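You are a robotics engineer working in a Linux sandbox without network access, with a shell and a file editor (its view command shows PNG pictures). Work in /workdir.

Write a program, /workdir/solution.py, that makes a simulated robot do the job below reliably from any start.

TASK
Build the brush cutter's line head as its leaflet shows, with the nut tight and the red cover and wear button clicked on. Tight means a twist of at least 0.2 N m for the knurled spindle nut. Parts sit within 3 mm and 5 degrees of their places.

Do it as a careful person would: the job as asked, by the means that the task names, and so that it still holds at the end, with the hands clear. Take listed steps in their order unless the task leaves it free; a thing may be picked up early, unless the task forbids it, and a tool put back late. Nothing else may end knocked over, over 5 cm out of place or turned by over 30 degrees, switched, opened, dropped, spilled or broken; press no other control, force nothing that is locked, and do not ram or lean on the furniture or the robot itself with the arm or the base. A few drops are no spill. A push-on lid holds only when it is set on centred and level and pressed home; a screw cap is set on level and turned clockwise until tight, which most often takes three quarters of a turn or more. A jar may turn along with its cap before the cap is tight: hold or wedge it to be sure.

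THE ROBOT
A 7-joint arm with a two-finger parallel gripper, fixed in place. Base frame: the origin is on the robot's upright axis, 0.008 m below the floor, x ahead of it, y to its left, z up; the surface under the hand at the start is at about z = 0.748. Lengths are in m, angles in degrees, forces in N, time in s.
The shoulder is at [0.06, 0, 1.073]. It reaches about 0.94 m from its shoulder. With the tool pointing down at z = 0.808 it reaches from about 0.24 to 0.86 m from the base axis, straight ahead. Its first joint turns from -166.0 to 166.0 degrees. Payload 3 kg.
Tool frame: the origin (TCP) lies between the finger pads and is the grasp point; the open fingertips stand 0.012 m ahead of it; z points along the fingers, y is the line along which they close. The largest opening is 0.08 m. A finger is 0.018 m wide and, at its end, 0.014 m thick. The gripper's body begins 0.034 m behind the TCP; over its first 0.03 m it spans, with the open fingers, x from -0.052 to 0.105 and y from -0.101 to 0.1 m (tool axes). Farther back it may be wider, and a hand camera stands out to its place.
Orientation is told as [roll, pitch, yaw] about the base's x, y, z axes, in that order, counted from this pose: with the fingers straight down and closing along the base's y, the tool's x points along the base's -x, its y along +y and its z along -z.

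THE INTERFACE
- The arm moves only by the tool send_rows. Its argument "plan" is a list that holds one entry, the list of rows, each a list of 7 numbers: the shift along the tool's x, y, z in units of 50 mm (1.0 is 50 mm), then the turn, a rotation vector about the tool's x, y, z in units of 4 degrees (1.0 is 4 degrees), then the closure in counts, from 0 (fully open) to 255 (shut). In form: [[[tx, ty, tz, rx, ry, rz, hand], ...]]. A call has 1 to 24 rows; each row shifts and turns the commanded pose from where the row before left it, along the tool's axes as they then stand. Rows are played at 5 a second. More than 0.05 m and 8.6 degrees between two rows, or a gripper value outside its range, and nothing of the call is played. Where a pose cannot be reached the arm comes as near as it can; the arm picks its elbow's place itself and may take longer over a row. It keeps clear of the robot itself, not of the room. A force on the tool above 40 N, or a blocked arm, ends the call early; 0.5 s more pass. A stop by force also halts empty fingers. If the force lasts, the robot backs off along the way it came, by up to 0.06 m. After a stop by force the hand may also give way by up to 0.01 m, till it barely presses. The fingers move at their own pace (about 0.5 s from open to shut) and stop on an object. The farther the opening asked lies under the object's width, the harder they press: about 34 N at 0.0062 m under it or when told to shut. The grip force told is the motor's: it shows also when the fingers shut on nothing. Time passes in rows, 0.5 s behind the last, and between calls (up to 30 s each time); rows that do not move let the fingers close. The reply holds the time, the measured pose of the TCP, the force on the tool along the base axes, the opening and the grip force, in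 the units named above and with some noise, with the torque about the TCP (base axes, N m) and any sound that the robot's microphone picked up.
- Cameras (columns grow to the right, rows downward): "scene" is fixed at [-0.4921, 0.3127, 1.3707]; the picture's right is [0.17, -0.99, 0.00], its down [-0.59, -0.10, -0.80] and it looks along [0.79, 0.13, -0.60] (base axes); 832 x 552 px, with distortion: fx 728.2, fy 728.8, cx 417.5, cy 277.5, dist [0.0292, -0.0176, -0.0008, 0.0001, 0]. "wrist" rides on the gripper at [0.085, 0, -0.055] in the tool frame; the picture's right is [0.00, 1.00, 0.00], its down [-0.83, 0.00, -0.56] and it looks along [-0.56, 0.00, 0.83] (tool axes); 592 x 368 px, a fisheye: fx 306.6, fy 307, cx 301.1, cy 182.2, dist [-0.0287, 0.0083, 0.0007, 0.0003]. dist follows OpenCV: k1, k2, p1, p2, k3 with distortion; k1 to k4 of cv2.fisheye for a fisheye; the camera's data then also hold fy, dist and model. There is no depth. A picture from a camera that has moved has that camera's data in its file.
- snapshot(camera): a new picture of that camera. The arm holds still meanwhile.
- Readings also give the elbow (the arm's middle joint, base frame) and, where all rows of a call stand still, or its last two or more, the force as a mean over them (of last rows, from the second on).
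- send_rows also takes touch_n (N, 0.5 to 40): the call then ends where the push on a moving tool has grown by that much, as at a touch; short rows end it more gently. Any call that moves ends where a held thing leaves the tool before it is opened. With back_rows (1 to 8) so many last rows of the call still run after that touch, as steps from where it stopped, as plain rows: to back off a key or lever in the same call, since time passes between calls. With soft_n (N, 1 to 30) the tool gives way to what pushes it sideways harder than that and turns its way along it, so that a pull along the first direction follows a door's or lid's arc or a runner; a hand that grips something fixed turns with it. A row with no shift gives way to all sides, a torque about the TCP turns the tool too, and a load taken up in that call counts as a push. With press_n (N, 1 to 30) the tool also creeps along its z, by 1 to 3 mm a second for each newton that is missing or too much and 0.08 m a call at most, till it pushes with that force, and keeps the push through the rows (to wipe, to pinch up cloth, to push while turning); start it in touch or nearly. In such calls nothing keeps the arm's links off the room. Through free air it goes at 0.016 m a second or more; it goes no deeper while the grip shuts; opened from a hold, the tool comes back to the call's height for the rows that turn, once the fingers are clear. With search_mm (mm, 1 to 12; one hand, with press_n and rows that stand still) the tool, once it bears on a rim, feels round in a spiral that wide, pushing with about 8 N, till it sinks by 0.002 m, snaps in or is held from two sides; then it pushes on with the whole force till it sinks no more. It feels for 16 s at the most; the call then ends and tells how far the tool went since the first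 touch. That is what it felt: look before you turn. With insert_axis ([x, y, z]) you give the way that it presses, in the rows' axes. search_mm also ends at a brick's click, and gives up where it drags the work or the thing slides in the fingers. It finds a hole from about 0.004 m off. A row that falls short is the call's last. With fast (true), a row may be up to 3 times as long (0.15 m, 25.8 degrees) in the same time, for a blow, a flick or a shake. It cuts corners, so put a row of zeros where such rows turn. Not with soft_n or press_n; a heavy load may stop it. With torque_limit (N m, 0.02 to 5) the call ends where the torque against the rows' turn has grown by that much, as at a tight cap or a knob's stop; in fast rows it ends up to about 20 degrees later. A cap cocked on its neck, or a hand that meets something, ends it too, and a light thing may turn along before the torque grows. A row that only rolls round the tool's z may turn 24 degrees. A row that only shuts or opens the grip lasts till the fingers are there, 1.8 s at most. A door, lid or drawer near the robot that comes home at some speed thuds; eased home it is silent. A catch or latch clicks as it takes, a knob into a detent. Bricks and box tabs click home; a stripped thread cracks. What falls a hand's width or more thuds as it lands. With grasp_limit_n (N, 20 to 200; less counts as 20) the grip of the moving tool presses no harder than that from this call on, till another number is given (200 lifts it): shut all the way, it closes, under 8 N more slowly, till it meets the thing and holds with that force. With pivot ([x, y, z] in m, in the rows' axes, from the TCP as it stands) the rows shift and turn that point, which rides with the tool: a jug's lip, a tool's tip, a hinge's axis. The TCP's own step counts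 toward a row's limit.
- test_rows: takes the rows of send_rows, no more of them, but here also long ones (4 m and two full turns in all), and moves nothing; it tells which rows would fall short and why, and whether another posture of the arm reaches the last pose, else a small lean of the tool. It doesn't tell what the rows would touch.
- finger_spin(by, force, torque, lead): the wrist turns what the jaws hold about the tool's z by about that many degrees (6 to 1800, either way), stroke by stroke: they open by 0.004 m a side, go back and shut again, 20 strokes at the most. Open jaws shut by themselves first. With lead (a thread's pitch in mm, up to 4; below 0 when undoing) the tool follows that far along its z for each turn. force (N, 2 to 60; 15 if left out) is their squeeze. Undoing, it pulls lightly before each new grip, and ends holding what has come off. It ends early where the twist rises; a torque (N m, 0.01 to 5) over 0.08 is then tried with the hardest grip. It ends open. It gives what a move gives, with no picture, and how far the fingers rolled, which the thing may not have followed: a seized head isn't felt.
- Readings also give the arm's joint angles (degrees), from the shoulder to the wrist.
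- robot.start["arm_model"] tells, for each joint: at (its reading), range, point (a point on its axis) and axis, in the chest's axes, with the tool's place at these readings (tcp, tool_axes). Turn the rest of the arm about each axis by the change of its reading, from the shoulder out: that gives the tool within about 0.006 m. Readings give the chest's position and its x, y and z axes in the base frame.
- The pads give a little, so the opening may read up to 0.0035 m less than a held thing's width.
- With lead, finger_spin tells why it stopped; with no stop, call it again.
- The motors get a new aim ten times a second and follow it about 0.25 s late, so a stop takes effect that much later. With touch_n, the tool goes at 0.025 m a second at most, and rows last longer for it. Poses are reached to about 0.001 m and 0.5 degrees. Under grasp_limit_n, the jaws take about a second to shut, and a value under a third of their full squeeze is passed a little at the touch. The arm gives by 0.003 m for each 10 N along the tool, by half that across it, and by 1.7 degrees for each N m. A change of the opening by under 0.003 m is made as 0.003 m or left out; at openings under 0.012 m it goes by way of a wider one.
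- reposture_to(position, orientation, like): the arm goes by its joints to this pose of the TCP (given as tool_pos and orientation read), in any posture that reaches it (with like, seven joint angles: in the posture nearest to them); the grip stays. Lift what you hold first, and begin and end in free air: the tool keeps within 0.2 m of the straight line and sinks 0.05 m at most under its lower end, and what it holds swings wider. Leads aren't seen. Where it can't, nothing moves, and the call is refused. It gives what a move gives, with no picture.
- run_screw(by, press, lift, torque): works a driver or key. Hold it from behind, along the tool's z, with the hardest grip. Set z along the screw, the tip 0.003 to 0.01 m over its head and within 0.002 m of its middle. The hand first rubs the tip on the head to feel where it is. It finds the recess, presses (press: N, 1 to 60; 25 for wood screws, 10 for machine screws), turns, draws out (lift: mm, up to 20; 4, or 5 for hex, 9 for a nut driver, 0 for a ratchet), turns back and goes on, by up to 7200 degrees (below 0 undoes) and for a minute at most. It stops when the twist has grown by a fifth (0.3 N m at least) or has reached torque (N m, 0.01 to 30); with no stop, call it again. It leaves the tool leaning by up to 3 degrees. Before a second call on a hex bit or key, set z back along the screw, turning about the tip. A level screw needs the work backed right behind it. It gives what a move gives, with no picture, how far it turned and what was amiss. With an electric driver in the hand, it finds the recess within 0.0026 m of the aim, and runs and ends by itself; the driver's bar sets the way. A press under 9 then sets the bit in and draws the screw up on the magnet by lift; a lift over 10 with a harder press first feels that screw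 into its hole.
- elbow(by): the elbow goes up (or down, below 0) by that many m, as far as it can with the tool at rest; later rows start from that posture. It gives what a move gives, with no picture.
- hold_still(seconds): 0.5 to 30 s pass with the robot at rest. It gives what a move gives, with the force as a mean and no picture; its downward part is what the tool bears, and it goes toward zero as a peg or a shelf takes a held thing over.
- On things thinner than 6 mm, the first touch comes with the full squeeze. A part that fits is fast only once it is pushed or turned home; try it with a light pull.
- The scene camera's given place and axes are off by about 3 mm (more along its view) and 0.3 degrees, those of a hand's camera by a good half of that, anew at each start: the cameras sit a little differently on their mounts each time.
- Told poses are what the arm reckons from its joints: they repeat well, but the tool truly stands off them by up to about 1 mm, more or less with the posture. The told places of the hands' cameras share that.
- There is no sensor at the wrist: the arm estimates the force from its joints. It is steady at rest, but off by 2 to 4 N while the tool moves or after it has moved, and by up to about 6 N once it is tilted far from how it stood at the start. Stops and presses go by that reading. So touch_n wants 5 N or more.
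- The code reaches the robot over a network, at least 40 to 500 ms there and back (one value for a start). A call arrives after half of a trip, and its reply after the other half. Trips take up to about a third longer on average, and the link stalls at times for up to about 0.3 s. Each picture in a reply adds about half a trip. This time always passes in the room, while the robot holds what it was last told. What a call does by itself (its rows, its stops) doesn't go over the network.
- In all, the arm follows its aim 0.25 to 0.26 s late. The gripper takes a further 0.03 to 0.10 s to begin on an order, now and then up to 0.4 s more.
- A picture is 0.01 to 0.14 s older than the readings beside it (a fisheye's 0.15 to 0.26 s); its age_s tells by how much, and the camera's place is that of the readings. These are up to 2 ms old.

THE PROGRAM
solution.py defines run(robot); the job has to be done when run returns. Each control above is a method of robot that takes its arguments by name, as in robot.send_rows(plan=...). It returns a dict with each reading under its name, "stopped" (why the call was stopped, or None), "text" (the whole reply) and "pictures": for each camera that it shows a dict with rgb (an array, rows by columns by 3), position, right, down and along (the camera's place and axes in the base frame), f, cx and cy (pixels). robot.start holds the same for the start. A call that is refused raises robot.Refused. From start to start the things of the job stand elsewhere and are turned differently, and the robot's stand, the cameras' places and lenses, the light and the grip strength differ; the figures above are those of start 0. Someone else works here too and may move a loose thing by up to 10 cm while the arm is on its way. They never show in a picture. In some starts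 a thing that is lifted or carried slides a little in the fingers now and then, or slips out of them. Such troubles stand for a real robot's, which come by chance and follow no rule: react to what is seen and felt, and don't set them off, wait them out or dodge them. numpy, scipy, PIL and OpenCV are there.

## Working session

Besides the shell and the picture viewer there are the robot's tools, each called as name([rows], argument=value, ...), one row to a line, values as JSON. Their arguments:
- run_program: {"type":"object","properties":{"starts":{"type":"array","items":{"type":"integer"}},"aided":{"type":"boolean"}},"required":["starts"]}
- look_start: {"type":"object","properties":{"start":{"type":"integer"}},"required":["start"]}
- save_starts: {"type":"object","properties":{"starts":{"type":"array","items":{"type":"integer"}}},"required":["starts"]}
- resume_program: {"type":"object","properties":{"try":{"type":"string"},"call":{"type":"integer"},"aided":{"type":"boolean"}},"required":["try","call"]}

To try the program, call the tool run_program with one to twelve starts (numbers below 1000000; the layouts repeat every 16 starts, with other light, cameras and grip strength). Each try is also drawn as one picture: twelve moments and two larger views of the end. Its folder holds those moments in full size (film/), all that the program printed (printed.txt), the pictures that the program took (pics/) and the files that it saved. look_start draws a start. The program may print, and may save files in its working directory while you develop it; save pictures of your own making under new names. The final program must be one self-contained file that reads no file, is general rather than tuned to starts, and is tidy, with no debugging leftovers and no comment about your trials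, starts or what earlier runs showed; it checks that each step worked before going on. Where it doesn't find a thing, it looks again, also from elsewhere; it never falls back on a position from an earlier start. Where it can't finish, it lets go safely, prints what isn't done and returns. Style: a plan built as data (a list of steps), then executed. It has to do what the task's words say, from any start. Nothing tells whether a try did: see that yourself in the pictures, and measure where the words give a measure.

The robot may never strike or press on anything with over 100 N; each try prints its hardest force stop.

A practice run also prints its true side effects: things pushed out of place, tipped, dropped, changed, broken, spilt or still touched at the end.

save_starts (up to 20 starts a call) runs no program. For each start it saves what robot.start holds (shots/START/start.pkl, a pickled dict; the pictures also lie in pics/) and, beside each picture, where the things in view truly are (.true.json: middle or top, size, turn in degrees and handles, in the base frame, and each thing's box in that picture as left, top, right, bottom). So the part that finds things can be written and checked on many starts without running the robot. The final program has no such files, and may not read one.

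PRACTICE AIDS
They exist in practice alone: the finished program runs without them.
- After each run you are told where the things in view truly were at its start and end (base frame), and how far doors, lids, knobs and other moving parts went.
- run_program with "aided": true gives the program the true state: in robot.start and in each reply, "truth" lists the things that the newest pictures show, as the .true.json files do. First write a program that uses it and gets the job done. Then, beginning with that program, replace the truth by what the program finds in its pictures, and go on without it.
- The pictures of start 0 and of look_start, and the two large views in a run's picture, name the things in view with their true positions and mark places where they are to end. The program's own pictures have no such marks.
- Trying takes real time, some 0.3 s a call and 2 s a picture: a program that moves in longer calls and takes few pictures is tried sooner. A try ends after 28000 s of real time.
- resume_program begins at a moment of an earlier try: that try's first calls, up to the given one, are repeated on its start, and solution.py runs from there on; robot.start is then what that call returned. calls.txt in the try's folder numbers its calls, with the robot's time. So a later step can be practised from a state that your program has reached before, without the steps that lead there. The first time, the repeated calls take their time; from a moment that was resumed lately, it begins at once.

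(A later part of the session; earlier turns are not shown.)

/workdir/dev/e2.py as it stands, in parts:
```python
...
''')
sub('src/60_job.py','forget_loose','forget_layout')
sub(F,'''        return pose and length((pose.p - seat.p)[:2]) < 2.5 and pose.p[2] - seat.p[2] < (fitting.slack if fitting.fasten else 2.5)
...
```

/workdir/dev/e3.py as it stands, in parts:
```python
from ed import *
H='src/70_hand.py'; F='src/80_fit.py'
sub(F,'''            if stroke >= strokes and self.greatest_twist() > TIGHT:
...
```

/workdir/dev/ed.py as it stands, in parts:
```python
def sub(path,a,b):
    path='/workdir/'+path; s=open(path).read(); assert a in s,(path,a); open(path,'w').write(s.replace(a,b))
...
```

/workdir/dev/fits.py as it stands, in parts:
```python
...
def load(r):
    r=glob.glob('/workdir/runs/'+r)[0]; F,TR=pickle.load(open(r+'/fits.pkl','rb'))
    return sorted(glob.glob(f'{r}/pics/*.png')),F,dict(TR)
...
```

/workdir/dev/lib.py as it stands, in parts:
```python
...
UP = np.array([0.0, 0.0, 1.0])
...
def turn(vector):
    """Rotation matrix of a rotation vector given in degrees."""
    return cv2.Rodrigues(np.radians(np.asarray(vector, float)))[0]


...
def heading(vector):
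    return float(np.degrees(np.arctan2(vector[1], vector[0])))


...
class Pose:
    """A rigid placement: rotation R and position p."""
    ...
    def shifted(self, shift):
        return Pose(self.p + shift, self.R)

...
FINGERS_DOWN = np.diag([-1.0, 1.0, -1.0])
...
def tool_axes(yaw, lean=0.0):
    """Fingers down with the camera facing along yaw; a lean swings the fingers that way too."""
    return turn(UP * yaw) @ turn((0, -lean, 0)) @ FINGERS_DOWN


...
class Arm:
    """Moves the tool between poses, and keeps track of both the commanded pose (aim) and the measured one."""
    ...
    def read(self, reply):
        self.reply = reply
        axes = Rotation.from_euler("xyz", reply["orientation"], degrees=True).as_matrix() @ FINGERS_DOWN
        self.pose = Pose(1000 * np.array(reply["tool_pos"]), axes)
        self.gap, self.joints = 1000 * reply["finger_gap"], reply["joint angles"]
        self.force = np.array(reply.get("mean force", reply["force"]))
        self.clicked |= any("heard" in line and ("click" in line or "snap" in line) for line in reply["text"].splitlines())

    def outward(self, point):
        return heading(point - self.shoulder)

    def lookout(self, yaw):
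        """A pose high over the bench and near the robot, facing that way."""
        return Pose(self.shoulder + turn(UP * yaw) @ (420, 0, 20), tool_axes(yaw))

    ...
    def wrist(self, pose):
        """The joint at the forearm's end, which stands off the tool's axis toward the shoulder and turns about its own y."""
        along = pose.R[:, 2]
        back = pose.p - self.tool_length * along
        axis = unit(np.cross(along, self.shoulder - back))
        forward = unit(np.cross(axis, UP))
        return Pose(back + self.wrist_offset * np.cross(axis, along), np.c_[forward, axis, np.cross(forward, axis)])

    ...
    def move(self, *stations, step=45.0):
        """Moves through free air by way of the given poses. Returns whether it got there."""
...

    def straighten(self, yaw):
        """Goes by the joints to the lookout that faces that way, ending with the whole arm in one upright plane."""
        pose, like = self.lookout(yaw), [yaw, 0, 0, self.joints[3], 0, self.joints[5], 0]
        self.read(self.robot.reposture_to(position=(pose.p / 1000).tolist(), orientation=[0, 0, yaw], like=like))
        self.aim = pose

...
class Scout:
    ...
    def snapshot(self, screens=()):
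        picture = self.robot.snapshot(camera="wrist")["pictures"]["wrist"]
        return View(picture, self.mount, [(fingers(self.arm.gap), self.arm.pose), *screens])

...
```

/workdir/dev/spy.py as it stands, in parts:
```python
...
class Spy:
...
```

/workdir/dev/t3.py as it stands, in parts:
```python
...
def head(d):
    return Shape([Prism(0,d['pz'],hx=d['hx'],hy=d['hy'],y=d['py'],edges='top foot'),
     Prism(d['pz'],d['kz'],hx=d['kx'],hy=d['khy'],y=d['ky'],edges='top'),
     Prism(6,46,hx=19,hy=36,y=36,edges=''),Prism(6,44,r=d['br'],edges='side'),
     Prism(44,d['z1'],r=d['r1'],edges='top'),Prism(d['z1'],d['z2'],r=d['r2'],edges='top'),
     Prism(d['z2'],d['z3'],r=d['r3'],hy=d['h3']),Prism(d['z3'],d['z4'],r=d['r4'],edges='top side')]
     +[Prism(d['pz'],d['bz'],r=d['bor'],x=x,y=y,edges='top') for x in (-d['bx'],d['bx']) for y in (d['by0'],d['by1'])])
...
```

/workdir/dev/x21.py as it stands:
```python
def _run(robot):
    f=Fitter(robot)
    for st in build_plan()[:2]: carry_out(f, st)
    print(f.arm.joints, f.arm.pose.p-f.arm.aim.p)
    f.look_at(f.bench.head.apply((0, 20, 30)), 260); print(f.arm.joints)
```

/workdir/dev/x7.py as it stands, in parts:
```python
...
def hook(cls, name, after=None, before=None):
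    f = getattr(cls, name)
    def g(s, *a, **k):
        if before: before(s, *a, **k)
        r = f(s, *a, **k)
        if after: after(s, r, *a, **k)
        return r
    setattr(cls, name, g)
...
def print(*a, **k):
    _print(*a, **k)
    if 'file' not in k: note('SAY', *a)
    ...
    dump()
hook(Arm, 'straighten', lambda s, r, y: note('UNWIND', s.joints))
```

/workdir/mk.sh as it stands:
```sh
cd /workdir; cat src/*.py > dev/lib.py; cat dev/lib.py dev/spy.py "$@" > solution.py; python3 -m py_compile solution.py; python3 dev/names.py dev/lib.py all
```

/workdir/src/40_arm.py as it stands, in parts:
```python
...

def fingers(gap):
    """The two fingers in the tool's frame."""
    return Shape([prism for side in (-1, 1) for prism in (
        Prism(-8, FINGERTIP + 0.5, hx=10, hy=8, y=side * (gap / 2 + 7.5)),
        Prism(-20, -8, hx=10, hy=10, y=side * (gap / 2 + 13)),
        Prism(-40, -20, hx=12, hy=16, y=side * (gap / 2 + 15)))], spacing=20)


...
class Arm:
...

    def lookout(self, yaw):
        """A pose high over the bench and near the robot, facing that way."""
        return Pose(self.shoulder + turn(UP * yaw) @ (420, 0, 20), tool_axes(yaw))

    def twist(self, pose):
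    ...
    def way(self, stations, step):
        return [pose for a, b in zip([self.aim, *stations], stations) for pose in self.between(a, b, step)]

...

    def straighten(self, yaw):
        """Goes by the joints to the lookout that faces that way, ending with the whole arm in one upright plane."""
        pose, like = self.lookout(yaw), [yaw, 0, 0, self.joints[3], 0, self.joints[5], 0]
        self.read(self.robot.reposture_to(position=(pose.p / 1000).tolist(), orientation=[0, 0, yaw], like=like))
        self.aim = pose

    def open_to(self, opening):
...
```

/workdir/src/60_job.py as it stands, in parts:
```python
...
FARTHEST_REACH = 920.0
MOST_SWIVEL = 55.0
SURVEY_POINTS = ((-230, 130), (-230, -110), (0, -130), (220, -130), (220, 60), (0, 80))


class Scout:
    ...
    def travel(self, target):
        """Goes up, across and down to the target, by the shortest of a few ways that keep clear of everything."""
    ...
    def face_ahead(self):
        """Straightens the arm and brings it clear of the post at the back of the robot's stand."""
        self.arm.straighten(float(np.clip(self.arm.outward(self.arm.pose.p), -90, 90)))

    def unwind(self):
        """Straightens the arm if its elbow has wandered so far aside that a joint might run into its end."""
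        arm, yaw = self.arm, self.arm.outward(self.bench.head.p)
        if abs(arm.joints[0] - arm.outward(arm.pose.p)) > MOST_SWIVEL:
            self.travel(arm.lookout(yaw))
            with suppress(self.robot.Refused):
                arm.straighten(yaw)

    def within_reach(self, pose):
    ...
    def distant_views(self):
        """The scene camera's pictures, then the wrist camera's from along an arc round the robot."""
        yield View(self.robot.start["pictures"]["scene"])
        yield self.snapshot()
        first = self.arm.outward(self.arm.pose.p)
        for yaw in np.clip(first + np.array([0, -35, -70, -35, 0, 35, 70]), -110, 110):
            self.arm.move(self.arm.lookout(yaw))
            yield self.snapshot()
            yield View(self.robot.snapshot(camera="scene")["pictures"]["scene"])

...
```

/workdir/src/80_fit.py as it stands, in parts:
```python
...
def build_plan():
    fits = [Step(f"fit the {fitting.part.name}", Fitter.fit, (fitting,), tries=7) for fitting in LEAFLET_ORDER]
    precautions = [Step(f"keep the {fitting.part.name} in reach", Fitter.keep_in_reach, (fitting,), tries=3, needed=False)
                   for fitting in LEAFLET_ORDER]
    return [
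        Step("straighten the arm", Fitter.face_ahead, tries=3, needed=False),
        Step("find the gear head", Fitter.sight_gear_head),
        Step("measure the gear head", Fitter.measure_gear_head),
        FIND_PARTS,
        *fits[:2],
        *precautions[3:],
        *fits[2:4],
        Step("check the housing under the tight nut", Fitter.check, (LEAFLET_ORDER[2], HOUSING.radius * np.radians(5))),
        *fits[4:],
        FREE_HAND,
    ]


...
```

View /workdir/pics/a.png

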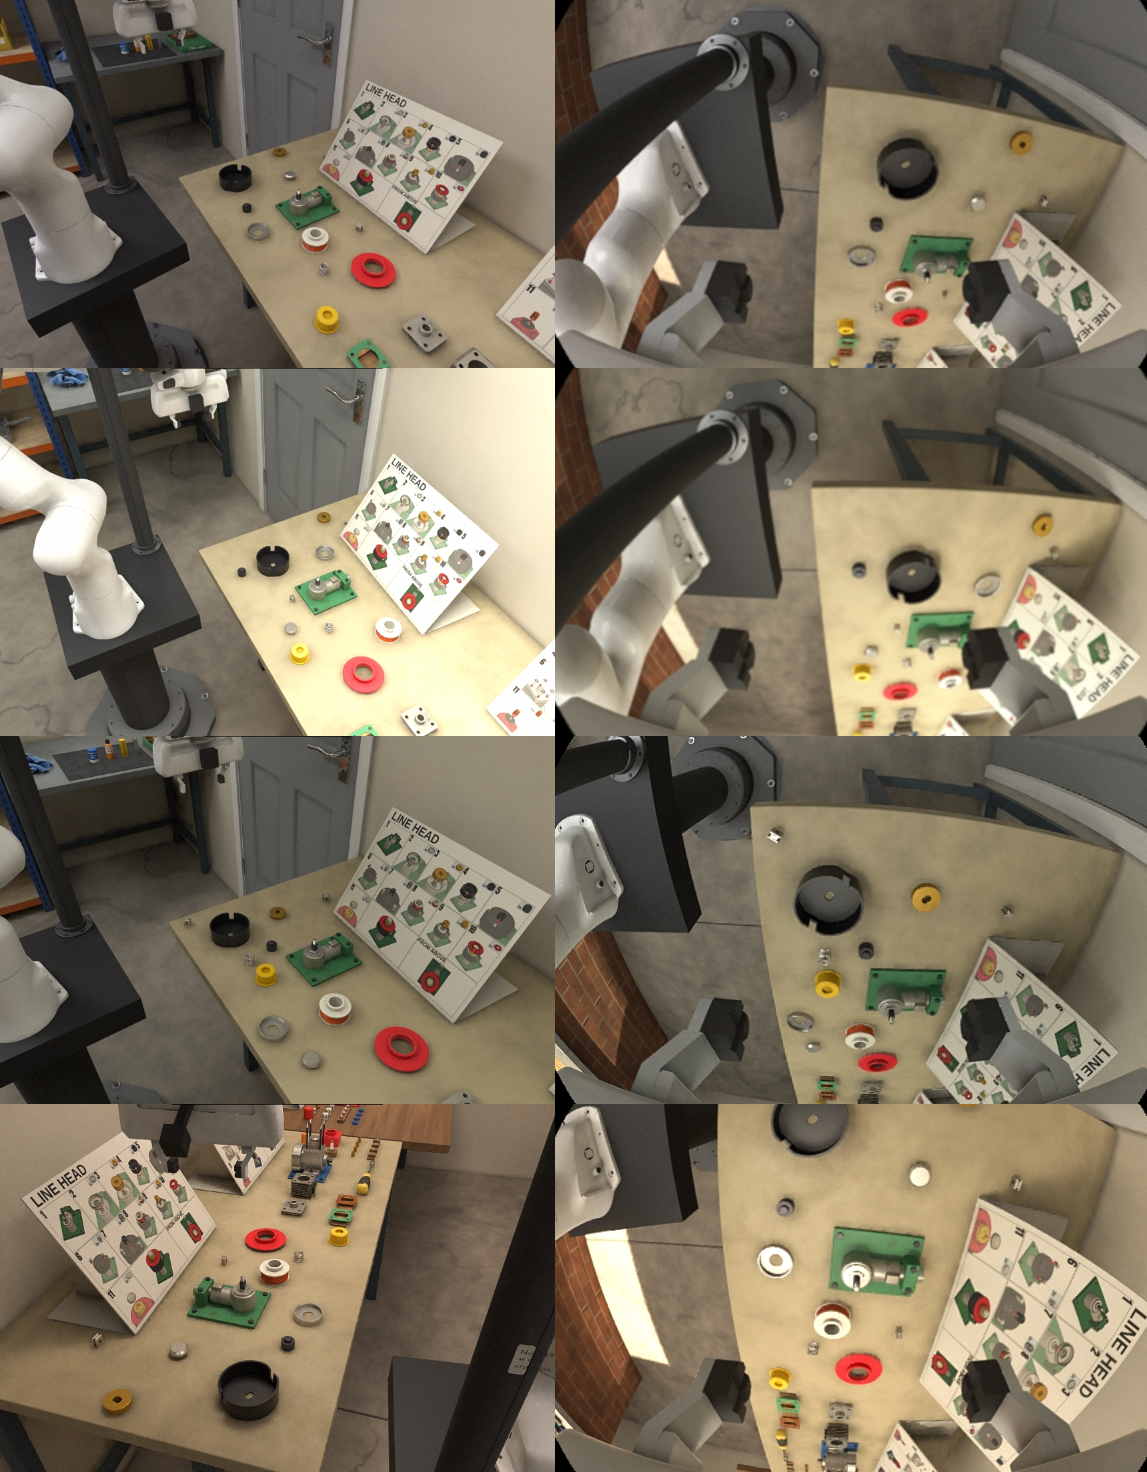

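```bash
cd /workdir; cat > dev/x20.py <<'E'
def run(robot):
    s=Spy(robot); a=Arm(s); a.opening=a.gap; print(a.joints, a.outward(a.pose.p), robot.start['elbow'])
    def tr(name,f):
        try: f(); print(name,'ok',a.joints,a.pose.p.round(1), a.reply['elbow']); return True
        except robot.Refused as e: print(name,'refused',e)
    for k in range(6):
        tr('up',lambda: a.move(a.aim.shifted(UP*80)))
        s.snapshot(camera='wrist')
        p=a.lookout(90); p.p[2]=a.pose.p[2]
        if tr('rep', lambda: a.read(s.reposture_to(position=(p.p/1000).tolist(), orientation=[0,0,90], like=[90,0,0,a.joints[3],0,a.joints[5],0]))): break
    tr('straighten', lambda: a.straighten(90.))
E
sh mk.sh dev/x20.py
```

```text
unused local seat in press_home
```

run_program(starts=[393040,43], aided=true)

```text
start 393040: the program ran to its end; ended at 6 s after 19 calls; force stops 0; side effects: none; picture: runs/064_start393040/film.png
truly, at the start (base frame, m): grass cup middle [0.237, 0.379, 0.74], turned 17.0 degrees; drive plate middle [-0.03, 0.656, 0.74], turned 68.0 degrees; spool housing middle [0.019, 0.451, 0.752], turned 132.0 degrees; line eyelet middle [0.388, 0.59, 0.744], turned 94.0 degrees; line eyelet middle [0.095, 0.751, 0.744], turned -101.0 degrees; bump spring middle [0.432, 0.426, 0.745], turned -51.0 degrees; wound line spool middle [0.354, 0.468, 0.753], turned -177.0 degrees; bump knob middle [0.53, 0.341, 0.748], turned 105.0 degrees; knurled spindle nut middle [0.146, 0.406, 0.745], turned -153.0 degrees; spool cover middle [0.499, 0.516, 0.744], turned -31.0 degrees; wear button middle [0.098, 0.597, 0.742], turned -59.0 degrees
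truly, at the end (base frame, m): grass cup middle [0.237, 0.379, 0.74], turned 17.0 degrees; drive plate middle [-0.03, 0.656, 0.74], turned 68.0 degrees; spool housing middle [0.019, 0.451, 0.752], turned 132.0 degrees; line eyelet middle [0.388, 0.59, 0.744], turned 94.0 degrees; line eyelet middle [0.095, 0.751, 0.744], turned -101.0 degrees; bump spring middle [0.432, 0.426, 0.745], turned -51.0 degrees; wound line spool middle [0.354, 0.468, 0.753], turned -177.0 degrees; bump knob middle [0.53, 0.341, 0.748], turned 105.0 degrees; knurled spindle nut middle [0.146, 0.406, 0.745], turned -153.0 degrees; spool cover middle [0.499, 0.516, 0.744], turned -31.0 degrees; wear button middle [0.098, 0.597, 0.742], turned -59.0 degrees
[55.3, -42.5, 53.2, 134.0, 33.7, 77.3, 91.5] 120.14701474277408 [-0.095, -0.1079, 1.3392]
up ok [54.6, -42.1, 48.0, 123.6, 29.9, 87.9, 92.8] [-153.7  367.8 1194.9] [-0.0891, -0.104, 1.344]
rep refused it found no way there; nothing moved
up ok [53.9, -41.1, 46.6, 118.9, 28.5, 91.8, 93.4] [-153.3  368.4 1225.9] [-0.0861, -0.0982, 1.3479]
rep refused it found no way there; nothing moved
up ok [53.9, -41.1, 46.6, 118.8, 28.5, 91.8, 93.5] [-153.7  368.2 1226.1] [-0.0861, -0.0982, 1.3479]
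rep refused it found no way there; nothing moved
up ok [53.9, -41.1, 46.6, 118.8, 28.5, 91.8, 93.5] [-153.7  368.1 1226.1] [-0.0861, -0.0982, 1.3479]
rep refused it found no way there; nothing moved
up ok [53.9, -41.1, 46.6, 118.8, 28.5, 91.8, 93.5] [-153.7  368.1 1226.1] [-0.0861, -0.0982, 1.3479]
rep refused it found no way there; nothing moved
up ok [53.9, -41.1, 46.6, 118.8, 28.5, 91.8, 93.5] [-153.7  368.2 1226.1] [-0.0861, -0.0982, 1.3479]
rep refused it found no way there; nothing moved
straighten refused it found no way there; nothing moved

start 43: the program ran to its end; ended at 7 s after 19 calls; force stops 0; side effects: none; picture: runs/064_start43/film.png
truly, at the start (base frame, m): grass cup middle [0.126, 0.637, 0.748], turned -66.0 degrees; drive plate middle [-0.015, 0.721, 0.748], turned -175.0 degrees; spool housing middle [0.093, 0.477, 0.76], turned -26.0 degrees; line eyelet middle [0.239, 0.461, 0.751], turned -93.0 degrees; line eyelet middle [0.044, 0.771, 0.751], turned 128.0 degrees; bump spring middle [0.37, 0.498, 0.752], turned -51.0 degrees; wound line spool middle [0.452, 0.627, 0.761], turned 119.0 degrees; bump knob middle [0.405, 0.39, 0.756], turned -128.0 degrees; knurled spindle nut middle [0.083, 0.38, 0.753], turned 27.0 degrees; spool cover middle [0.525, 0.5, 0.752], turned -173.0 degrees; wear button middle [0.324, 0.41, 0.749], turned 124.0 degrees
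truly, at the end (base frame, m): grass cup middle [0.126, 0.637, 0.748], turned -66.0 degrees; drive plate middle [-0.015, 0.721, 0.748], turned -175.0 degrees; spool housing middle [0.093, 0.477, 0.76], turned -26.0 degrees; line eyelet middle [0.239, 0.461, 0.751], turned -93.0 degrees; line eyelet middle [0.044, 0.771, 0.751], turned 128.0 degrees; bump spring middle [0.37, 0.498, 0.752], turned -51.0 degrees; wound line spool middle [0.452, 0.627, 0.761], turned 119.0 degrees; bump knob middle [0.405, 0.39, 0.756], turned -128.0 degrees; knurled spindle nut middle [0.083, 0.38, 0.753], turned 27.0 degrees; spool cover middle [0.525, 0.5, 0.752], turned -173.0 degrees; wear button middle [0.324, 0.41, 0.749], turned 124.0 degrees
[62.4, -34.8, 49.5, 131.9, 26.9, 74.2, 98.4] 121.04004913613534 [-0.0589, -0.0918, 1.3632]
up ok [61.5, -35.2, 45.5, 121.4, 24.4, 85.3, 99.2] [-165.8  374.9 1201.6] [-0.056, -0.0901, 1.365]
rep refused it found no way there; nothing moved
up ok [37.2, -51.6, 52.1, 112.9, 39.2, 101.6, 85.1] [-165.4  375.3 1242. ] [-0.152, -0.0788, 1.3089]
rep refused it found no way there; nothing moved
up ok [37.2, -51.5, 52.1, 112.9, 39.2, 101.6, 85.2] [-165.4  375.3 1242. ] [-0.1508, -0.079, 1.3091]
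rep refused it found no way there; nothing moved
up ok [37.2, -51.5, 52.1, 112.9, 39.2, 101.6, 85.2] [-165.4  375.3 1242. ] [-0.1508, -0.079, 1.3091]
rep refused it found no way there; nothing moved
up ok [37.2, -51.5, 52.1, 112.9, 39.2, 101.6, 85.2] [-165.4  375.3 1242. ] [-0.1508, -0.079, 1.3091]
rep refused it found no way there; nothing moved
up ok [37.2, -51.5, 52.1, 112.9, 39.2, 101.6, 85.2] [-165.4  375.3 1242. ] [-0.1508, -0.079, 1.3091]
rep refused it found no way there; nothing moved
straighten refused it found no way there; nothing moved
```

```bash
cd /workdir; cat runs/064_start393040/log.txt | cut -c1-400 | head -6; cat runs/064_start43/log.txt | cut -c1-400 | head -6; cat > dev/x20.py <<'E'
def run(robot):
    s=Spy(robot); a=Arm(s); a.opening=a.gap
    def tr(name,f):
        try: f(); print(name,'ok',a.joints,a.pose.p.round(1), a.reply['elbow']); return True
        except robot.Refused as e: print(name,'refused',e)
    for p,yaw,lean in (((50,560,1200),200,40),((100,520,1350),200,60),((-20,560,1350),215,60)):
        R=tool_axes(yaw,lean); o=Rotation.from_matrix(R@FINGERS_DOWN).as_euler('xyz',degrees=True).tolist()
        if tr('rep', lambda: a.read(s.reposture_to(position=[x/1000 for x in p], orientation=o))): s.snapshot(camera='wrist')
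E
sh mk.sh dev/x20.py
```

```text
#1 1s  plan=3 [-153.7, 367.8, 1194.9] [0.0, 0.0, 0.1] F [-0.6, 0.8, -1.8] Tz -0.17 g 80.1 0 J [55, -42, 48, 124, 30, 88, 93]
#2 pic 1
#3 2s  plan=3 [-153.3, 368.4, 1225.9] [0.0, -0.1, 0.1] F [1.1, 0.3, -1.2] Tz 0.12 g 80.1 0 J [54, -41, 47, 119, 28, 92, 93] out of reach, approached as far as the arm can: row 1 (row 1: the arm would meet the robot's body; short by 0.009 m and 0.0 degrees)
#4 pic 2
#5 3s  plan=3 [-153.7, 368.2, 1226.1] [0.0, 0.0, 0.1] F [1.3, 0.2, -0.8] Tz 0.12 g 80.1 0 J [54, -41, 47, 119, 28, 92, 94] out of reach, approached as far as the arm can: row 1 (row 1: the arm would meet the robot's body; short by 0.04 m and 0.0 degrees)
#6 pic 3
#1 1s  plan=3 [-165.8, 374.9, 1201.6] [0.0, 0.1, 0.0] F [-0.5, 3.4, -1.6] Tz -0.13 g 80.0 0 J [62, -35, 46, 121, 24, 85, 99]
#2 pic 1
#3 3s  plan=3 [-165.4, 375.3, 1242.0] [0.0, 0.1, 0.0] F [-2.3, 1.8, 0.2] Tz 0.05 g 80.0 0 J [37, -52, 52, 113, 39, 102, 85] out of reach, approached as far as the arm can: row 2 (row 2: the arm would meet the robot's body; short by 0.04 m and 0.0 degrees)
#4 pic 2
#5 4s  plan=3 [-165.4, 375.3, 1242.0] [0.0, 0.1, 0.0] F [-2.3, 1.9, 0.2] Tz 0.05 g 80.0 0 J [37, -52, 52, 113, 39, 102, 85] out of reach, approached as far as the arm can: row 1 (row 1: the arm would meet the robot's body; short by 0.04 m and 0.0 degrees)
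#6 pic 3
unused local seat in press_home
```

run_program(starts=[0], aided=true)

```text
start 0: the program ran to its end; ended at 8 s after 5 calls; force stops 0; side effects: none; picture: runs/065_start0/film.png
truly, at the start (base frame, m): grass cup middle [0.238, 0.379, 0.754], turned 17.0 degrees; drive plate middle [-0.03, 0.656, 0.754], turned 68.0 degrees; spool housing middle [0.02, 0.451, 0.766], turned 132.0 degrees; line eyelet middle [0.388, 0.59, 0.758], turned 94.0 degrees; line eyelet middle [0.095, 0.751, 0.758], turned -101.0 degrees; bump spring middle [0.432, 0.425, 0.759], turned -51.0 degrees; wound line spool middle [0.355, 0.468, 0.767], turned -177.0 degrees; bump knob middle [0.53, 0.341, 0.762], turned 105.0 degrees; knurled spindle nut middle [0.146, 0.406, 0.759], turned -153.0 degrees; spool cover middle [0.499, 0.515, 0.758], turned -31.0 degrees; wear button middle [0.098, 0.597, 0.756], turned -59.0 degrees
truly, at the end (base frame, m): grass cup middle [0.238, 0.379, 0.754], turned 17.0 degrees; drive plate middle [-0.03, 0.656, 0.754], turned 68.0 degrees; spool housing middle [0.02, 0.451, 0.766], turned 132.0 degrees; line eyelet middle [0.388, 0.59, 0.758], turned 94.0 degrees; line eyelet middle [0.095, 0.751, 0.758], turned -101.0 degrees; bump spring middle [0.432, 0.425, 0.759], turned -51.0 degrees; wound line spool middle [0.355, 0.468, 0.767], turned -177.0 degrees; bump knob middle [0.53, 0.341, 0.762], turned 105.0 degrees; knurled spindle nut middle [0.146, 0.406, 0.759], turned -153.0 degrees; spool cover middle [0.499, 0.515, 0.758], turned -31.0 degrees; wear button middle [0.098, 0.597, 0.756], turned -59.0 degrees
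rep ok [51.6, 12.3, 30.4, 88.8, 29.2, 99.5, -117.6] [  50.   559.9 1200.1] [0.1118, 0.1329, 1.3669]
rep ok [50.1, 18.5, 21.5, 65.8, 50.0, 127.8, -106.0] [ 100.4  520.3 1350.2] [0.148, 0.152, 1.3479]
rep refused it found no way there; nothing moved
```

```bash
cd /workdir; ls runs/065_start0/pics; python3 -c "
import cv2,glob,numpy as np
F=sorted(glob.glob('runs/065_start0/pics/*wrist.png'))[-2:]
cv2.imwrite('pics/a.png',np.vstack([cv2.resize(cv2.imread(f),None,fx=1.6,fy=1.6) for f in F]))"
```

```text
000_scene.json
000_scene.png
000_wrist.json
000_wrist.png
003_wrist.json
003_wrist.png
005_wrist.json
005_wrist.png
```

View /workdir/pics/a.png

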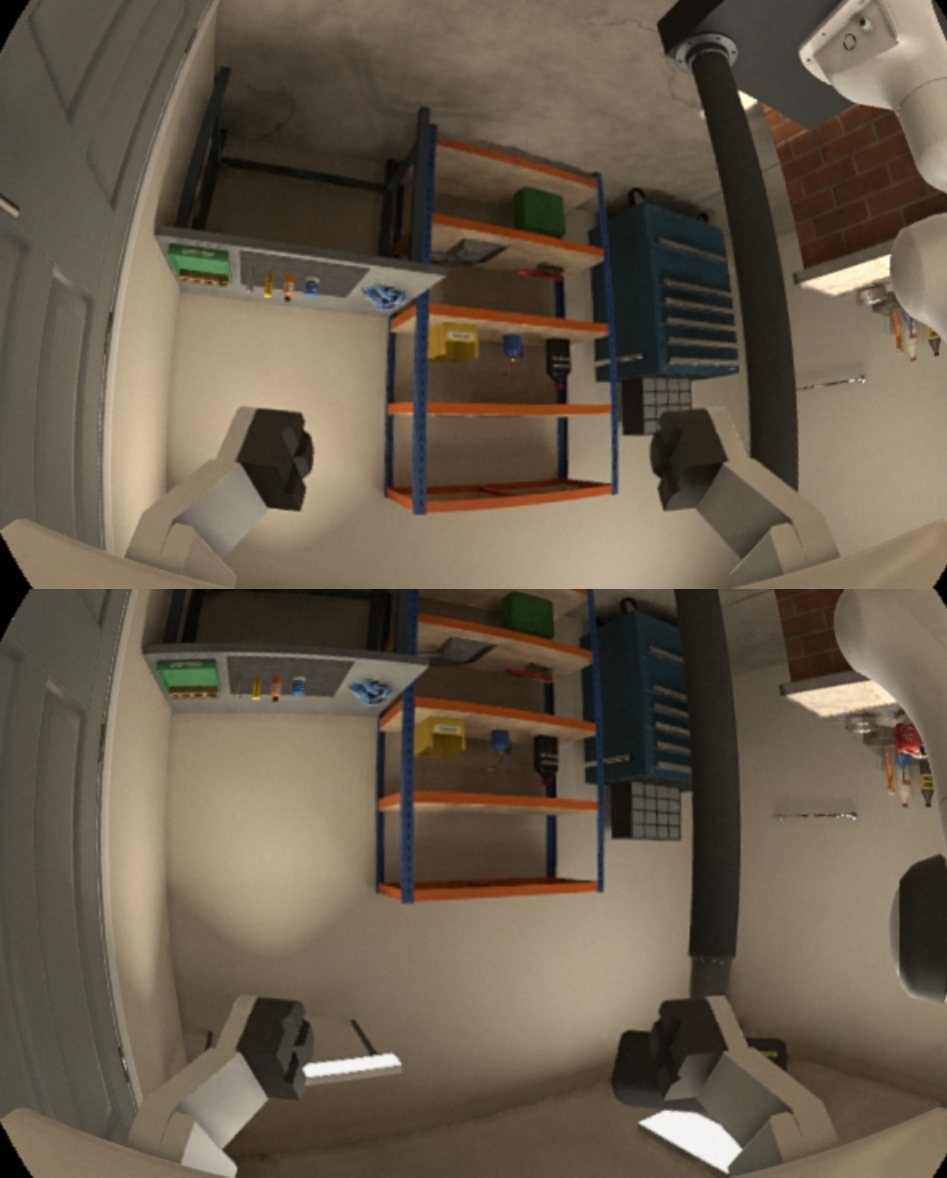

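```bash
cd /workdir/dev; cat > t44.py <<'E'
from util import *
for n in (393040,43,3081,0):
    s=pickle.load(open(f'../shots/{n}/start.pkl','rb')); m=s['arm_model']
    P=1000*(np.array(m['point'])+s['chest position']); print(n,m['at']); print(np.c_[P,m['axis']])
print(m['range'])
import os
L=[]
for d in os.listdir('../shots'):
    s=pickle.load(open(f'../shots/{d}/start.pkl','rb')); p=np.array(s['tool_pos'])*1000
    L.append((round(heading(p-(60,0,0))),d,int(d)%16,p.round().tolist(),s['joint angles']))
for l in sorted(L)[-25:]: print(l)
for f in ('003','005'):
    j=json.load(open(f'../runs/065_start0/pics/{f}_wrist.json')); print(j)
E
python3 t44.py
```

```text
393040 [55.29, -42.54, 53.24, 133.97, 33.69, 77.29, 91.49]
[[  60.     -0.1  1073.1     0.      0.      1.  ]
 [  60.     -0.1  1073.1    -0.82    0.57    0.  ]
 [ -61.6  -175.7  1305.9    -0.39   -0.56    0.74]
 [ -95.3  -108.2  1339.3    -0.83   -0.14   -0.54]
 [-151.4   280.1  1321.6    -0.03    0.98   -0.22]
 [-151.4   280.1  1321.6    -1.     -0.03   -0.  ]
 [-153.7   368.1  1214.6     0.     -0.     -1.  ]]
43 [62.35, -34.82, 49.54, 131.93, 26.91, 74.16, 98.37]
[[  60.     -0.2  1073.      0.      0.      1.  ]
 [  60.     -0.2  1073.     -0.89    0.46    0.  ]
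 [ -23.7  -160.   1332.4    -0.27   -0.51    0.82]
 [ -58.9   -92.   1363.     -0.86   -0.25   -0.43]
 [-152.6   287.9  1329.     -0.14    0.95   -0.27]
 [-152.6   287.9  1329.     -0.99   -0.15    0.  ]
 [-165.6   375.   1222.     -0.     -0.     -1.  ]]
3081 [28.64, -12.44, 69.71, 121.89, 13.11, 63.06, 91.88]
[[  60.      0.   1073.      0.      0.      1.  ]
 [  60.      0.   1073.     -0.48    0.88    0.  ]
 [   0.3   -32.6  1381.6    -0.19   -0.1     0.98]
 [ -12.3    48.7  1387.7    -0.97   -0.13   -0.2 ]
 [ -43.5   426.7  1285.7    -0.03    0.89   -0.45]
 [ -43.5   426.7  1285.7    -1.     -0.03    0.  ]
 [ -46.4   514.7  1178.7    -0.      0.     -1.  ]]
0 [66.67, -9.0, 19.64, 121.19, 3.24, 67.33, 84.75]
[[  59.9     0.1  1073.2     0.      0.      1.  ]
 [  59.9     0.1  1073.2    -0.92    0.4     0.  ]
 [  40.3   -45.3  1385.3    -0.06   -0.14    0.99]
 [  45.3    36.2  1397.5    -1.      0.07   -0.05]
 [  75.4   421.1  1325.4     0.08    0.92   -0.39]
 [  75.4   421.1  1325.4    -1.      0.09   -0.  ]
 [  83.4   508.7  1218.4     0.     -0.     -1.  ]]
[[-164.0, 164.0], [-99.0, 99.0], [-164.0, 164.0], [6.0, 174.0], [-164.0, 164.0], [-33.0, 179.0], [-209.0, 119.0]]
(89, '3058', 2, [68.0, 453.0, 1074.0], [63.7, -17.9, 23.9, 135.8, 8.2, 60.9, 82.5])
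(90, '3053', 13, [62.0, 394.0, 1117.0], [70.2, -30.5, 16.9, 140.6, 9.2, 68.9, 81.5])
(91, '3043', 3, [52.0, 493.0, 1014.0], [68.2, -5.7, 22.5, 133.8, 2.8, 51.5, 88.9])
(92, '3072', 0, [42.0, 417.0, 1055.0], [63.8, -24.2, 27.2, 143.5, 12.7, 59.0, 82.3])
(95, '24', 8, [24.0, 408.0, 1055.0], [65.3, -26.2, 28.1, 144.8, 14.0, 59.4, 83.7])
(98, '3088', 0, [2.0, 391.0, 1076.0], [58.1, -33.8, 36.6, 144.5, 21.4, 65.4, 80.5])
(99, '3017', 9, [-11.0, 473.0, 1120.0], [50.2, -19.9, 43.8, 126.4, 14.6, 68.8, 86.6])
(99, '3026', 2, [-6.0, 416.0, 1051.0], [54.6, -27.7, 41.9, 142.7, 20.9, 60.2, 82.3])
(102, '3081', 9, [-46.0, 515.0, 1079.0], [28.6, -12.4, 69.7, 121.9, 13.1, 63.1, 91.9])
(103, '222', 14, [-33.0, 410.0, 1048.0], [64.1, -25.8, 36.7, 143.5, 17.7, 58.9, 88.7])
(104, '25', 9, [-39.0, 399.0, 1016.0], [72.6, -22.7, 30.9, 147.9, 14.4, 52.8, 92.7])
(106, '3035', 11, [-73.0, 468.0, 1087.0], [56.8, -16.4, 45.9, 128.5, 13.1, 63.7, 95.7])
(106, '40', 8, [-75.0, 479.0, 1043.0], [65.0, -8.6, 39.8, 130.6, 6.6, 56.3, 100.7])
(108, '110', 14, [-68.0, 391.0, 1049.0], [94.0, -22.8, 13.5, 145.3, 6.2, 57.0, 103.2])
(108, '18', 2, [-83.0, 445.0, 1093.0], [70.4, -18.1, 34.6, 131.4, 11.4, 64.1, 98.7])
(108, '3019', 11, [-97.0, 475.0, 1122.0], [55.8, -15.6, 48.3, 122.0, 12.5, 69.0, 98.5])
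(109, '3048', 8, [-81.0, 409.0, 1004.0], [78.0, -17.0, 30.8, 145.2, 11.3, 50.1, 100.4])
(110, '13', 13, [-123.0, 504.0, 1032.0], [108.4, 0.5, 1.5, 123.9, 0.0, 55.6, 109.8])
(110, '2', 2, [-127.0, 509.0, 1041.0], [108.8, 0.8, 1.4, 122.2, -0.1, 57.0, 110.3])
(111, '9', 9, [-119.0, 470.0, 1073.0], [81.4, -8.6, 28.5, 127.0, 4.7, 60.7, 107.2])
(112, '3065', 9, [-132.0, 467.0, 1114.0], [79.6, -10.6, 30.9, 122.4, 5.9, 66.8, 107.8])
(113, '3097', 9, [-144.0, 471.0, 1074.0], [67.0, -8.5, 45.0, 124.9, 6.8, 61.3, 108.3])
(113, '3101', 13, [-125.0, 438.0, 1116.0], [96.4, -14.7, 15.3, 127.5, 4.1, 66.9, 109.4])
(120, '393040', 0, [-154.0, 368.0, 1115.0], [55.3, -42.5, 53.2, 134.0, 33.7, 77.3, 91.5])
(121, '43', 11, [-166.0, 375.0, 1122.0], [62.4, -34.8, 49.5, 131.9, 26.9, 74.2, 98.4])
{'position': [0.145, 0.5933, 1.1867], 'right': [0.3419, -0.9397, -0.0038], 'down': [-0.2533, -0.096, 0.9626], 'along': [-0.905, -0.3282, -0.2709], 'f': 306.6, 'cx': 301.1, 'cy': 182.2, 'fy': 307.0, 'dist': [-0.0287, 0.0083, 0.0007, 0.0003], 'model': 'fisheye', 'age_s': 0.179}
{'position': [0.1856, 0.5497, 1.3033], 'right': [0.341, -0.9401, 0.0023], 'down': [0.0655, 0.0262, 0.9975], 'along': [-0.9378, -0.3399, 0.0706], 'f': 306.6, 'cx': 301.1, 'cy': 182.2, 'fy': 307.0, 'dist': [-0.0287, 0.0083, 0.0007, 0.0003], 'model': 'fisheye', 'age_s': 0.155}
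```

```bash
cd /workdir/dev; cat ../src/00_head.py; cat > t45.py <<'E'
from util import *
from scipy.optimize import differential_evolution, minimize
s=pickle.load(open('../shots/393040/start.pkl','rb')); m=s['arm_model']
P=1000*(np.array(m['point'])+s['chest position']); A=np.array(m['axis']); at=np.array(m['at']); tcp=1000*(np.array(m['tcp'])+s['chest position'])
print(m['tool_axes'])
def line(a,b,r,n=6): return np.c_[np.linspace(a,b,n),np.full(n,r)]
W=P[4]; f=A[4]; y=A[5]
L={2:np.vstack([line(P[1],P[2],65),line(P[3]-A[3]*60,P[3]+A[3]*60,62,3)]),
 4:np.vstack([line(W-f*380,W-f*220,58),line(W-f*200+y*80,W-f*40+y*90,28),line(W+y*40,W+y*85,50,3)]),
 5:np.vstack([line(W-y*10,W+y*40,50,3),line(P[6]+UP*140,P[6]+UP*60,48,3)]),
 6:np.vstack([line(P[6]+UP*60,P[6],55,3),line(tcp+(0,-80,70),tcp+(0,80,70),35),line(tcp+(-90,0,65),tcp+(35,0,65),22),line(tcp+(0,-45,0),tcp+(0,45,0),15,3)])}
def fk(Q):
    R=np.tile(np.eye(3),(len(Q),1,1)); t=np.zeros((len(Q),3)); out={}
    for i in range(7):
        r=Rotation.from_rotvec(np.outer(Q[:,i]-at[i],A[i]),degrees=True).as_matrix()
        t=t+np.einsum('nij,nj->ni',R,P[i]-r@P[i]); R=R@r
        if i in L: out[i]=np.einsum('nij,kj->nki',R,L[i][:,:3])+t[:,None]
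    return out,R@tcp+t
def clear(Q):
    o,T=fk(Q); X=np.concatenate(list(o.values()),1); r=np.concatenate([l[:,3] for l in L.values()])
    d=np.hypot(X[...,0]+160,X[...,1]-157)
    c=np.minimum(d-25,np.hypot(np.maximum(d-125,0),np.maximum(1495-X[...,2],0))+np.minimum(np.maximum(d-125,1495-X[...,2]),0))-r
    H=o[6]; hr=L[6][:,3]
    sc=np.min([(np.linalg.norm(H[:,:,None]-o[k][:,None,:n],axis=-1)-hr[:,None]-L[k][:n,3]).min((1,2)) for k,n in ((2,9),(4,6))],0)
    sh=(np.hypot(np.hypot(H[...,0]-60,H[...,1]),np.maximum(H[...,2]-1073,0))-130-hr).min(1)
    return np.minimum(c.min(1),np.minimum(sc+25,sh)),T
S=[at,np.array([62.4,-34.8,49.5,131.9,26.9,74.2,98.4])]; G=np.array([90,-23,0,140,0,64,0.])
lo,hi=np.array(m['range']).T
def score(x,show=False):
    Ws=x.reshape(-1,7); legs=[(s,Ws[0]) for s in S]+list(zip(Ws,[*Ws[1:],G])); N=21
    c,T=clear(np.vstack([np.linspace(a,b,N) for a,b in legs])); c=c.reshape(-1,N); T=T.reshape(-1,N,3)
    first=min((c[k]-c[k,0]).min() for k in (0,1))
    dev=np.linalg.norm(T-np.linspace(T[:,0],T[:,-1],N,axis=1),axis=-1).max(1); sink=np.minimum(T[:,0,2],T[:,-1,2])-T[...,2].min(1)
    far=np.hypot(T[...,0],T[...,1]).max()
    if show: print(Ws.round(),c.min(1),c[:2].round(),dev,sink,far,T[:,-1].round(),sep='\n')
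    return -min(c[2:].min(),60)-5*first+np.maximum(dev-150,0).sum()+np.maximum(sink-20,0).sum()+max(far-560,0)+max(1080-T[...,2].min(),0)+np.maximum(np.maximum(lo+12-Ws,Ws-hi+12),0).sum()*5+0.02*sum(np.linalg.norm(a-b) for a,b in legs[1:])
if __name__=='__main__':
  for n in (2,3):
    rng=np.random.default_rng(int(sys.argv[1]))
    seeds=[[75,-30,55,120,25,75,110],[60,-80,45,125,20,125,100],[80,-80,0,130,0,130,40]]
    mu=np.array(seeds[:n],float).ravel(); C=np.eye(len(mu))*20.**2
    for it in range(70):
        X=rng.multivariate_normal(mu,C,200); v=np.array([score(x) for x in X]); E=X[np.argsort(v)[:25]]
        C=0.6*C+0.4*((E-mu).T@(E-mu))/len(E); mu=E.mean(0)
    print(n,score(mu,True))
E
time python3 t45.py 0
```

```text
"""Builds the brush cutter's line head on its gear head, in the leaflet's order.

Lengths are in mm and angles in degrees; the robot's metres are converted at the interface.
"""
from contextlib import suppress
from dataclasses import dataclass, replace
from itertools import islice, takewhile

import cv2
import numpy as np
from scipy import ndimage
from scipy.spatial import KDTree
from scipy.spatial.transform import Rotation

UP = np.array([0.0, 0.0, 1.0])
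NO_POINTS = np.zeros((0, 3))


class Trouble(Exception):
    """A step did not go as it should."""


def turn(vector):
    """Rotation matrix of a rotation vector given in degrees."""
    return cv2.Rodrigues(np.radians(np.asarray(vector, float)))[0]


def turn_of(matrix):
    """Rotation vector, in degrees, of a rotation matrix."""
    return Rotation.from_matrix(matrix).as_rotvec(degrees=True)


def wrap(angle, period=360.0):
    return (angle + period / 2) % period - period / 2


def heading(vector):
    return float(np.degrees(np.arctan2(vector[1], vector[0])))


def length(vector):
    return float(np.linalg.norm(vector))


def unit(vector):
    return vector / max(length(vector), 1e-9)


class Pose:
    """A rigid placement: rotation R and position p."""

    def __init__(self, p=(0, 0, 0), R=None):
        self.p = np.array(p, float)
        self.R = np.eye(3) if R is None else np.array(R, float)

    @staticmethod
    def upright(p, yaw=0.0):
        return Pose(p, turn(UP * yaw))

    def __matmul__(self, other):
        return Pose(self.apply(other.p), self.R @ other.R)

    def apply(self, points):
        return np.asarray(points, float) @ self.R.T + self.p

    def local(self, points):
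        return (np.asarray(points, float) - self.p) @ self.R

    def inverse(self):
        return Pose(-self.p @ self.R, self.R.T)

    def shifted(self, shift):
        return Pose(self.p + shift, self.R)

    def nudged(self, step):
        """Shifted by step[:3] and turned about its own origin by step[3:], both in the outer axes."""
        return Pose(self.p + step[:3], turn(step[3:]) @ self.R)

    @property
    def yaw(self):
        return heading(self.R[:, 0])

    @property
    def tilt(self):
        return float(np.degrees(np.arccos(np.clip(self.R[2, 2], -1, 1))))

    @property
    def tipped(self):
        return self.tilt > 30


[[-1.0, -0.0008, -0.0006], [-0.0008, 1.0, -0.0003], [0.0006, -0.0003, -1.0]]
[[ 76. -35.  71. 113.  20.  78.  75.]
 [ 82. -35.  80. 104.  18.  79.  65.]]
[  9.54   4.32  84.65 -34.96]
[[10. 13. 17. 21. 26. 31. 36. 37. 41. 45. 51. 57. 61. 62. 64. 67. 69. 73. 76. 80. 85.]
 [ 4.  6.  9. 12. 16. 21. 27. 33. 40. 44. 46. 47. 49. 51. 54. 58. 62. 67. 73. 78. 85.]]
[ 31.5   29.72   5.92 149.89]
[0. 0. 0. 0.]
494.65706771327535
[[-424.  186. 1162.]
 [-424.  186. 1162.]
 [-492.   48. 1172.]
 [  60.  416. 1087.]]
2 38.36430908953617
[[ 85. -64.  57. 110.  23.  68.  80.]
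 [ 94. -85.  11.  95.  13.  59.  56.]
 [ 86. -57. -19. 127.   0.  60.  26.]]
[ 9.54  4.32 60.15 60.33 60.03]
[[ 10.  20.  28.  20.  13.  10.  10.  14.  21.  17.  16.  20.  27.  38.  52.  63.  74.  88. 104. 121. 138.]
 [  4.  13.  23.  25.  17.  11.   9.  11.   9.   4.   5.   9.  19.  32.  43.  54.  67.  83. 100. 119. 138.]]
[ 63.89  61.79  85.05 105.24  49.1 ]
[0. 0. 0. 0. 0.]
457.59189656974337
[[-448.   94. 1335.]
 [-448.   94. 1335.]
 [ -77. -175. 1715.]
 [ 248.  303. 1431.]
 [  60.  416. 1087.]]
3 -55.610852657911806
real	0m58.544s
user	0m51.182s
sys	0m7.476s
```

```bash
cd /workdir/dev; cat > t46.py <<'E'
from t45 import *
W1=[75,-35,70,115,20,80,75]
print(score(np.array([W1,[95,-85,10,95,15,60,55],[85,-55,-20,125,0,60,25]],float).ravel(),True))
for seed in range(3):
    rng=np.random.default_rng(seed)
    mu=np.array([[95,-85,10,95,15,60,55],[85,-55,-20,125,0,60,25]],float).ravel(); C=np.eye(len(mu))*15.**2
    for it in range(50):
        X=rng.multivariate_normal(mu,C,150); v=np.array([score(np.r_[W1,x]) for x in X]); E=X[np.argsort(v)[:25]]
        C=0.6*C+0.4*((E-mu).T@(E-mu))/len(E); mu=E.mean(0)
    print(score(np.r_[W1,(mu/5).round()*5],True))
E
time python3 t46.py
```

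```text
[[-1.0, -0.0008, -0.0006], [-0.0008, 1.0, -0.0003], [0.0006, -0.0003, -1.0]]
[[ 75. -35.  70. 115.  20.  80.  75.]
 [ 95. -85.  10.  95.  15.  60.  55.]
 [ 85. -55. -20. 125.   0.  60.  25.]]
[  9.54   4.32 -33.11  64.97  59.26]
[[10. 12. 16. 19. 24. 28. 33. 37. 39. 42. 46. 52. 57. 60. 61. 62. 64. 66. 69. 72. 75.]
 [ 4.  6.  8. 11. 14. 19. 23. 29. 34. 40. 45. 47. 48. 50. 52. 54. 58. 61. 65. 70. 75.]]
[ 24.9   23.49 181.32 106.1   52.25]
[0. 0. 0. 0. 0.]
452.8152407374144
[[-396.  206. 1150.]
 [-396.  206. 1150.]
 [ -71. -176. 1714.]
 [ 263.  302. 1440.]
 [  60.  416. 1087.]]
69.18208268532281
[[ 75. -35.  70. 115.  20.  80.  75.]
 [100. -85.  30.  90.  10.  70.  55.]
 [ 85. -70. -25. 120.  -5.  60.  25.]]
[ 9.54  4.32 64.45 61.21 59.03]
[[10. 12. 16. 19. 24. 28. 33. 37. 39. 42. 46. 52. 57. 60. 61. 62. 64. 66. 69. 72. 75.]
 [ 4.  6.  8. 11. 14. 19. 23. 29. 34. 40. 45. 47. 48. 50. 52. 54. 58. 61. 65. 70. 75.]]
[ 24.9   23.49 143.61 127.37  97.61]
[0. 0. 0. 0. 0.]
453.50381127116606
[[-396.  206. 1150.]
 [-396.  206. 1150.]
 [-237. -245. 1614.]
 [ 315.  156. 1528.]
 [  60.  416. 1087.]]
-53.96959629395821
[[ 75. -35.  70. 115.  20.  80.  75.]
 [100. -85.  30.  90.  10.  70.  55.]
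 [ 85. -70. -25. 120.  -5.  60.  25.]]
[ 9.54  4.32 64.45 61.21 59.03]
[[10. 12. 16. 19. 24. 28. 33. 37. 39. 42. 46. 52. 57. 60. 61. 62. 64. 66. 69. 72. 75.]
 [ 4.  6.  8. 11. 14. 19. 23. 29. 34. 40. 45. 47. 48. 50. 52. 54. 58. 61. 65. 70. 75.]]
[ 24.9   23.49 143.61 127.37  97.61]
[0. 0. 0. 0. 0.]
453.50381127116606
[[-396.  206. 1150.]
 [-396.  206. 1150.]
 [-237. -245. 1614.]
 [ 315.  156. 1528.]
 [  60.  416. 1087.]]
-53.96959629395821
[[ 75. -35.  70. 115.  20.  80.  75.]
 [100. -85.  30.  90.  10.  70.  55.]
 [ 90. -70. -25. 120.  -5.  65.  25.]]
[ 9.54  4.32 64.45 60.87 56.35]
[[10. 12. 16. 19. 24. 28. 33. 37. 39. 42. 46. 52. 57. 60. 61. 62. 64. 66. 69. 72. 75.]
 [ 4.  6.  8. 11. 14. 19. 23. 29. 34. 40. 45. 47. 48. 50. 52. 54. 58. 61. 65. 70. 75.]]
[ 24.9   23.49 143.61 122.04  88.42]
[0. 0. 0. 0. 0.]
453.50381127116606
[[-396.  206. 1150.]
 [-396.  206. 1150.]
 [-237. -245. 1614.]
 [ 294.  178. 1510.]
 [  60.  416. 1087.]]
-51.31995171159801
real	0m50.249s
user	0m44.069s
sys	0m6.296s
```

```bash
cd /workdir/dev; cat > e4.py <<'E'
from ed import *
p='src/40_arm.py'
sub(p,'''    def straighten(self, yaw):
        """Goes by the joints to the lookout that faces that way, ending with the whole arm in one upright plane."""
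        pose, like = self.lookout(yaw), [yaw, 0, 0, self.joints[3], 0, self.joints[5], 0]
        self.read(self.robot.reposture_to(position=(pose.p / 1000).tolist(), orientation=[0, 0, yaw], like=like))
        self.aim = pose
''','''    def take_posture(self, joints):
        pose = self.pose_at(joints)
        orientation = Rotation.from_matrix(pose.R @ FINGERS_DOWN).as_euler("xyz", degrees=True)
        self.read(self.robot.reposture_to(position=(pose.p / 1000).tolist(), orientation=orientation.tolist(), like=joints))
        self.aim = self.pose
''')
sub(p,'''    def lookout(self, yaw):
        """A pose high over the bench and near the robot, facing that way."""
        return Pose(self.shoulder + turn(UP * yaw) @ (420, 0, 20), tool_axes(yaw))
''','''    def pose_at(self, joints):
        """The tool's pose with the joints at these angles."""
        model = self.robot.start["arm_model"]
        chain = Pose(1000 * np.array(self.robot.start["chest position"]))
        for point, axis, by in zip(1000 * np.array(model["point"]), np.array(model["axis"]), np.subtract(joints, model["at"])):
            chain = chain @ Pose(point, turn(by * axis)) @ Pose(-point)
        return chain @ Pose(1000 * np.array(model["tcp"]), np.transpose(model["tool_axes"]))
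''')
sub(p,'''def fingers(gap):''','''def lookout(yaw):
    """Joint angles that put the whole arm in one upright plane along yaw, with the hand high over the bench."""
    return [float(yaw), -23, 0, 140, 0, 63, 0]


def fingers(gap):''')
p='src/60_job.py'
sub(p,'''        """Straightens the arm and brings it clear of the post at the back of the robot's stand."""
        self.arm.straighten(float(np.clip(self.arm.outward(self.arm.pose.p), -90, 90)))
''','''        """Straightens the arm. If there is no direct way, the forearm is hooked behind the mast on the robot's stand."""
        arm = self.arm
        try:
            arm.take_posture(lookout(np.clip(arm.outward(arm.pose.p), -90, 90)))
        except self.robot.Refused:
            for joints in ROUND_THE_MAST:
                arm.take_posture(joints)
''')
sub(p,'''        arm, yaw = self.arm, self.arm.outward(self.bench.head.p)
        if abs(arm.joints[0] - arm.outward(arm.pose.p)) > MOST_SWIVEL:
            self.travel(arm.lookout(yaw))
            with suppress(self.robot.Refused):
                arm.straighten(yaw)
''','''        arm, straight = self.arm, lookout(self.arm.outward(self.bench.head.p))
        if abs(arm.joints[0] - arm.outward(arm.pose.p)) > MOST_SWIVEL:
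            self.travel(arm.pose_at(straight))
            with suppress(self.robot.Refused):
                arm.take_posture(straight)
''')
sub(p,'self.arm.move(self.arm.lookout(yaw))','self.arm.take_posture(lookout(yaw))')
sub(p,'''MOST_SWIVEL = 55.0
''','''MOST_SWIVEL = 55.0
ROUND_THE_MAST = ([75, -35, 70, 115, 20, 80, 75], [100, -85, 30, 90, 10, 70, 55], [85, -70, -25, 120, -5, 60, 25], lookout(90))
''')
sub(p,'-110, 110):','-100, 100):')
sub('dev/x7.py',"hook(Arm, 'straighten',","hook(Arm, 'take_posture',")
sub('src/80_fit.py','Fitter.face_ahead, tries=3, needed=False','Fitter.face_ahead, needed=False')
E
python3 e4.py; cd ..; sh mk.sh dev/x7.py dev/x21.py
```

```text
unused local seat in press_home
```

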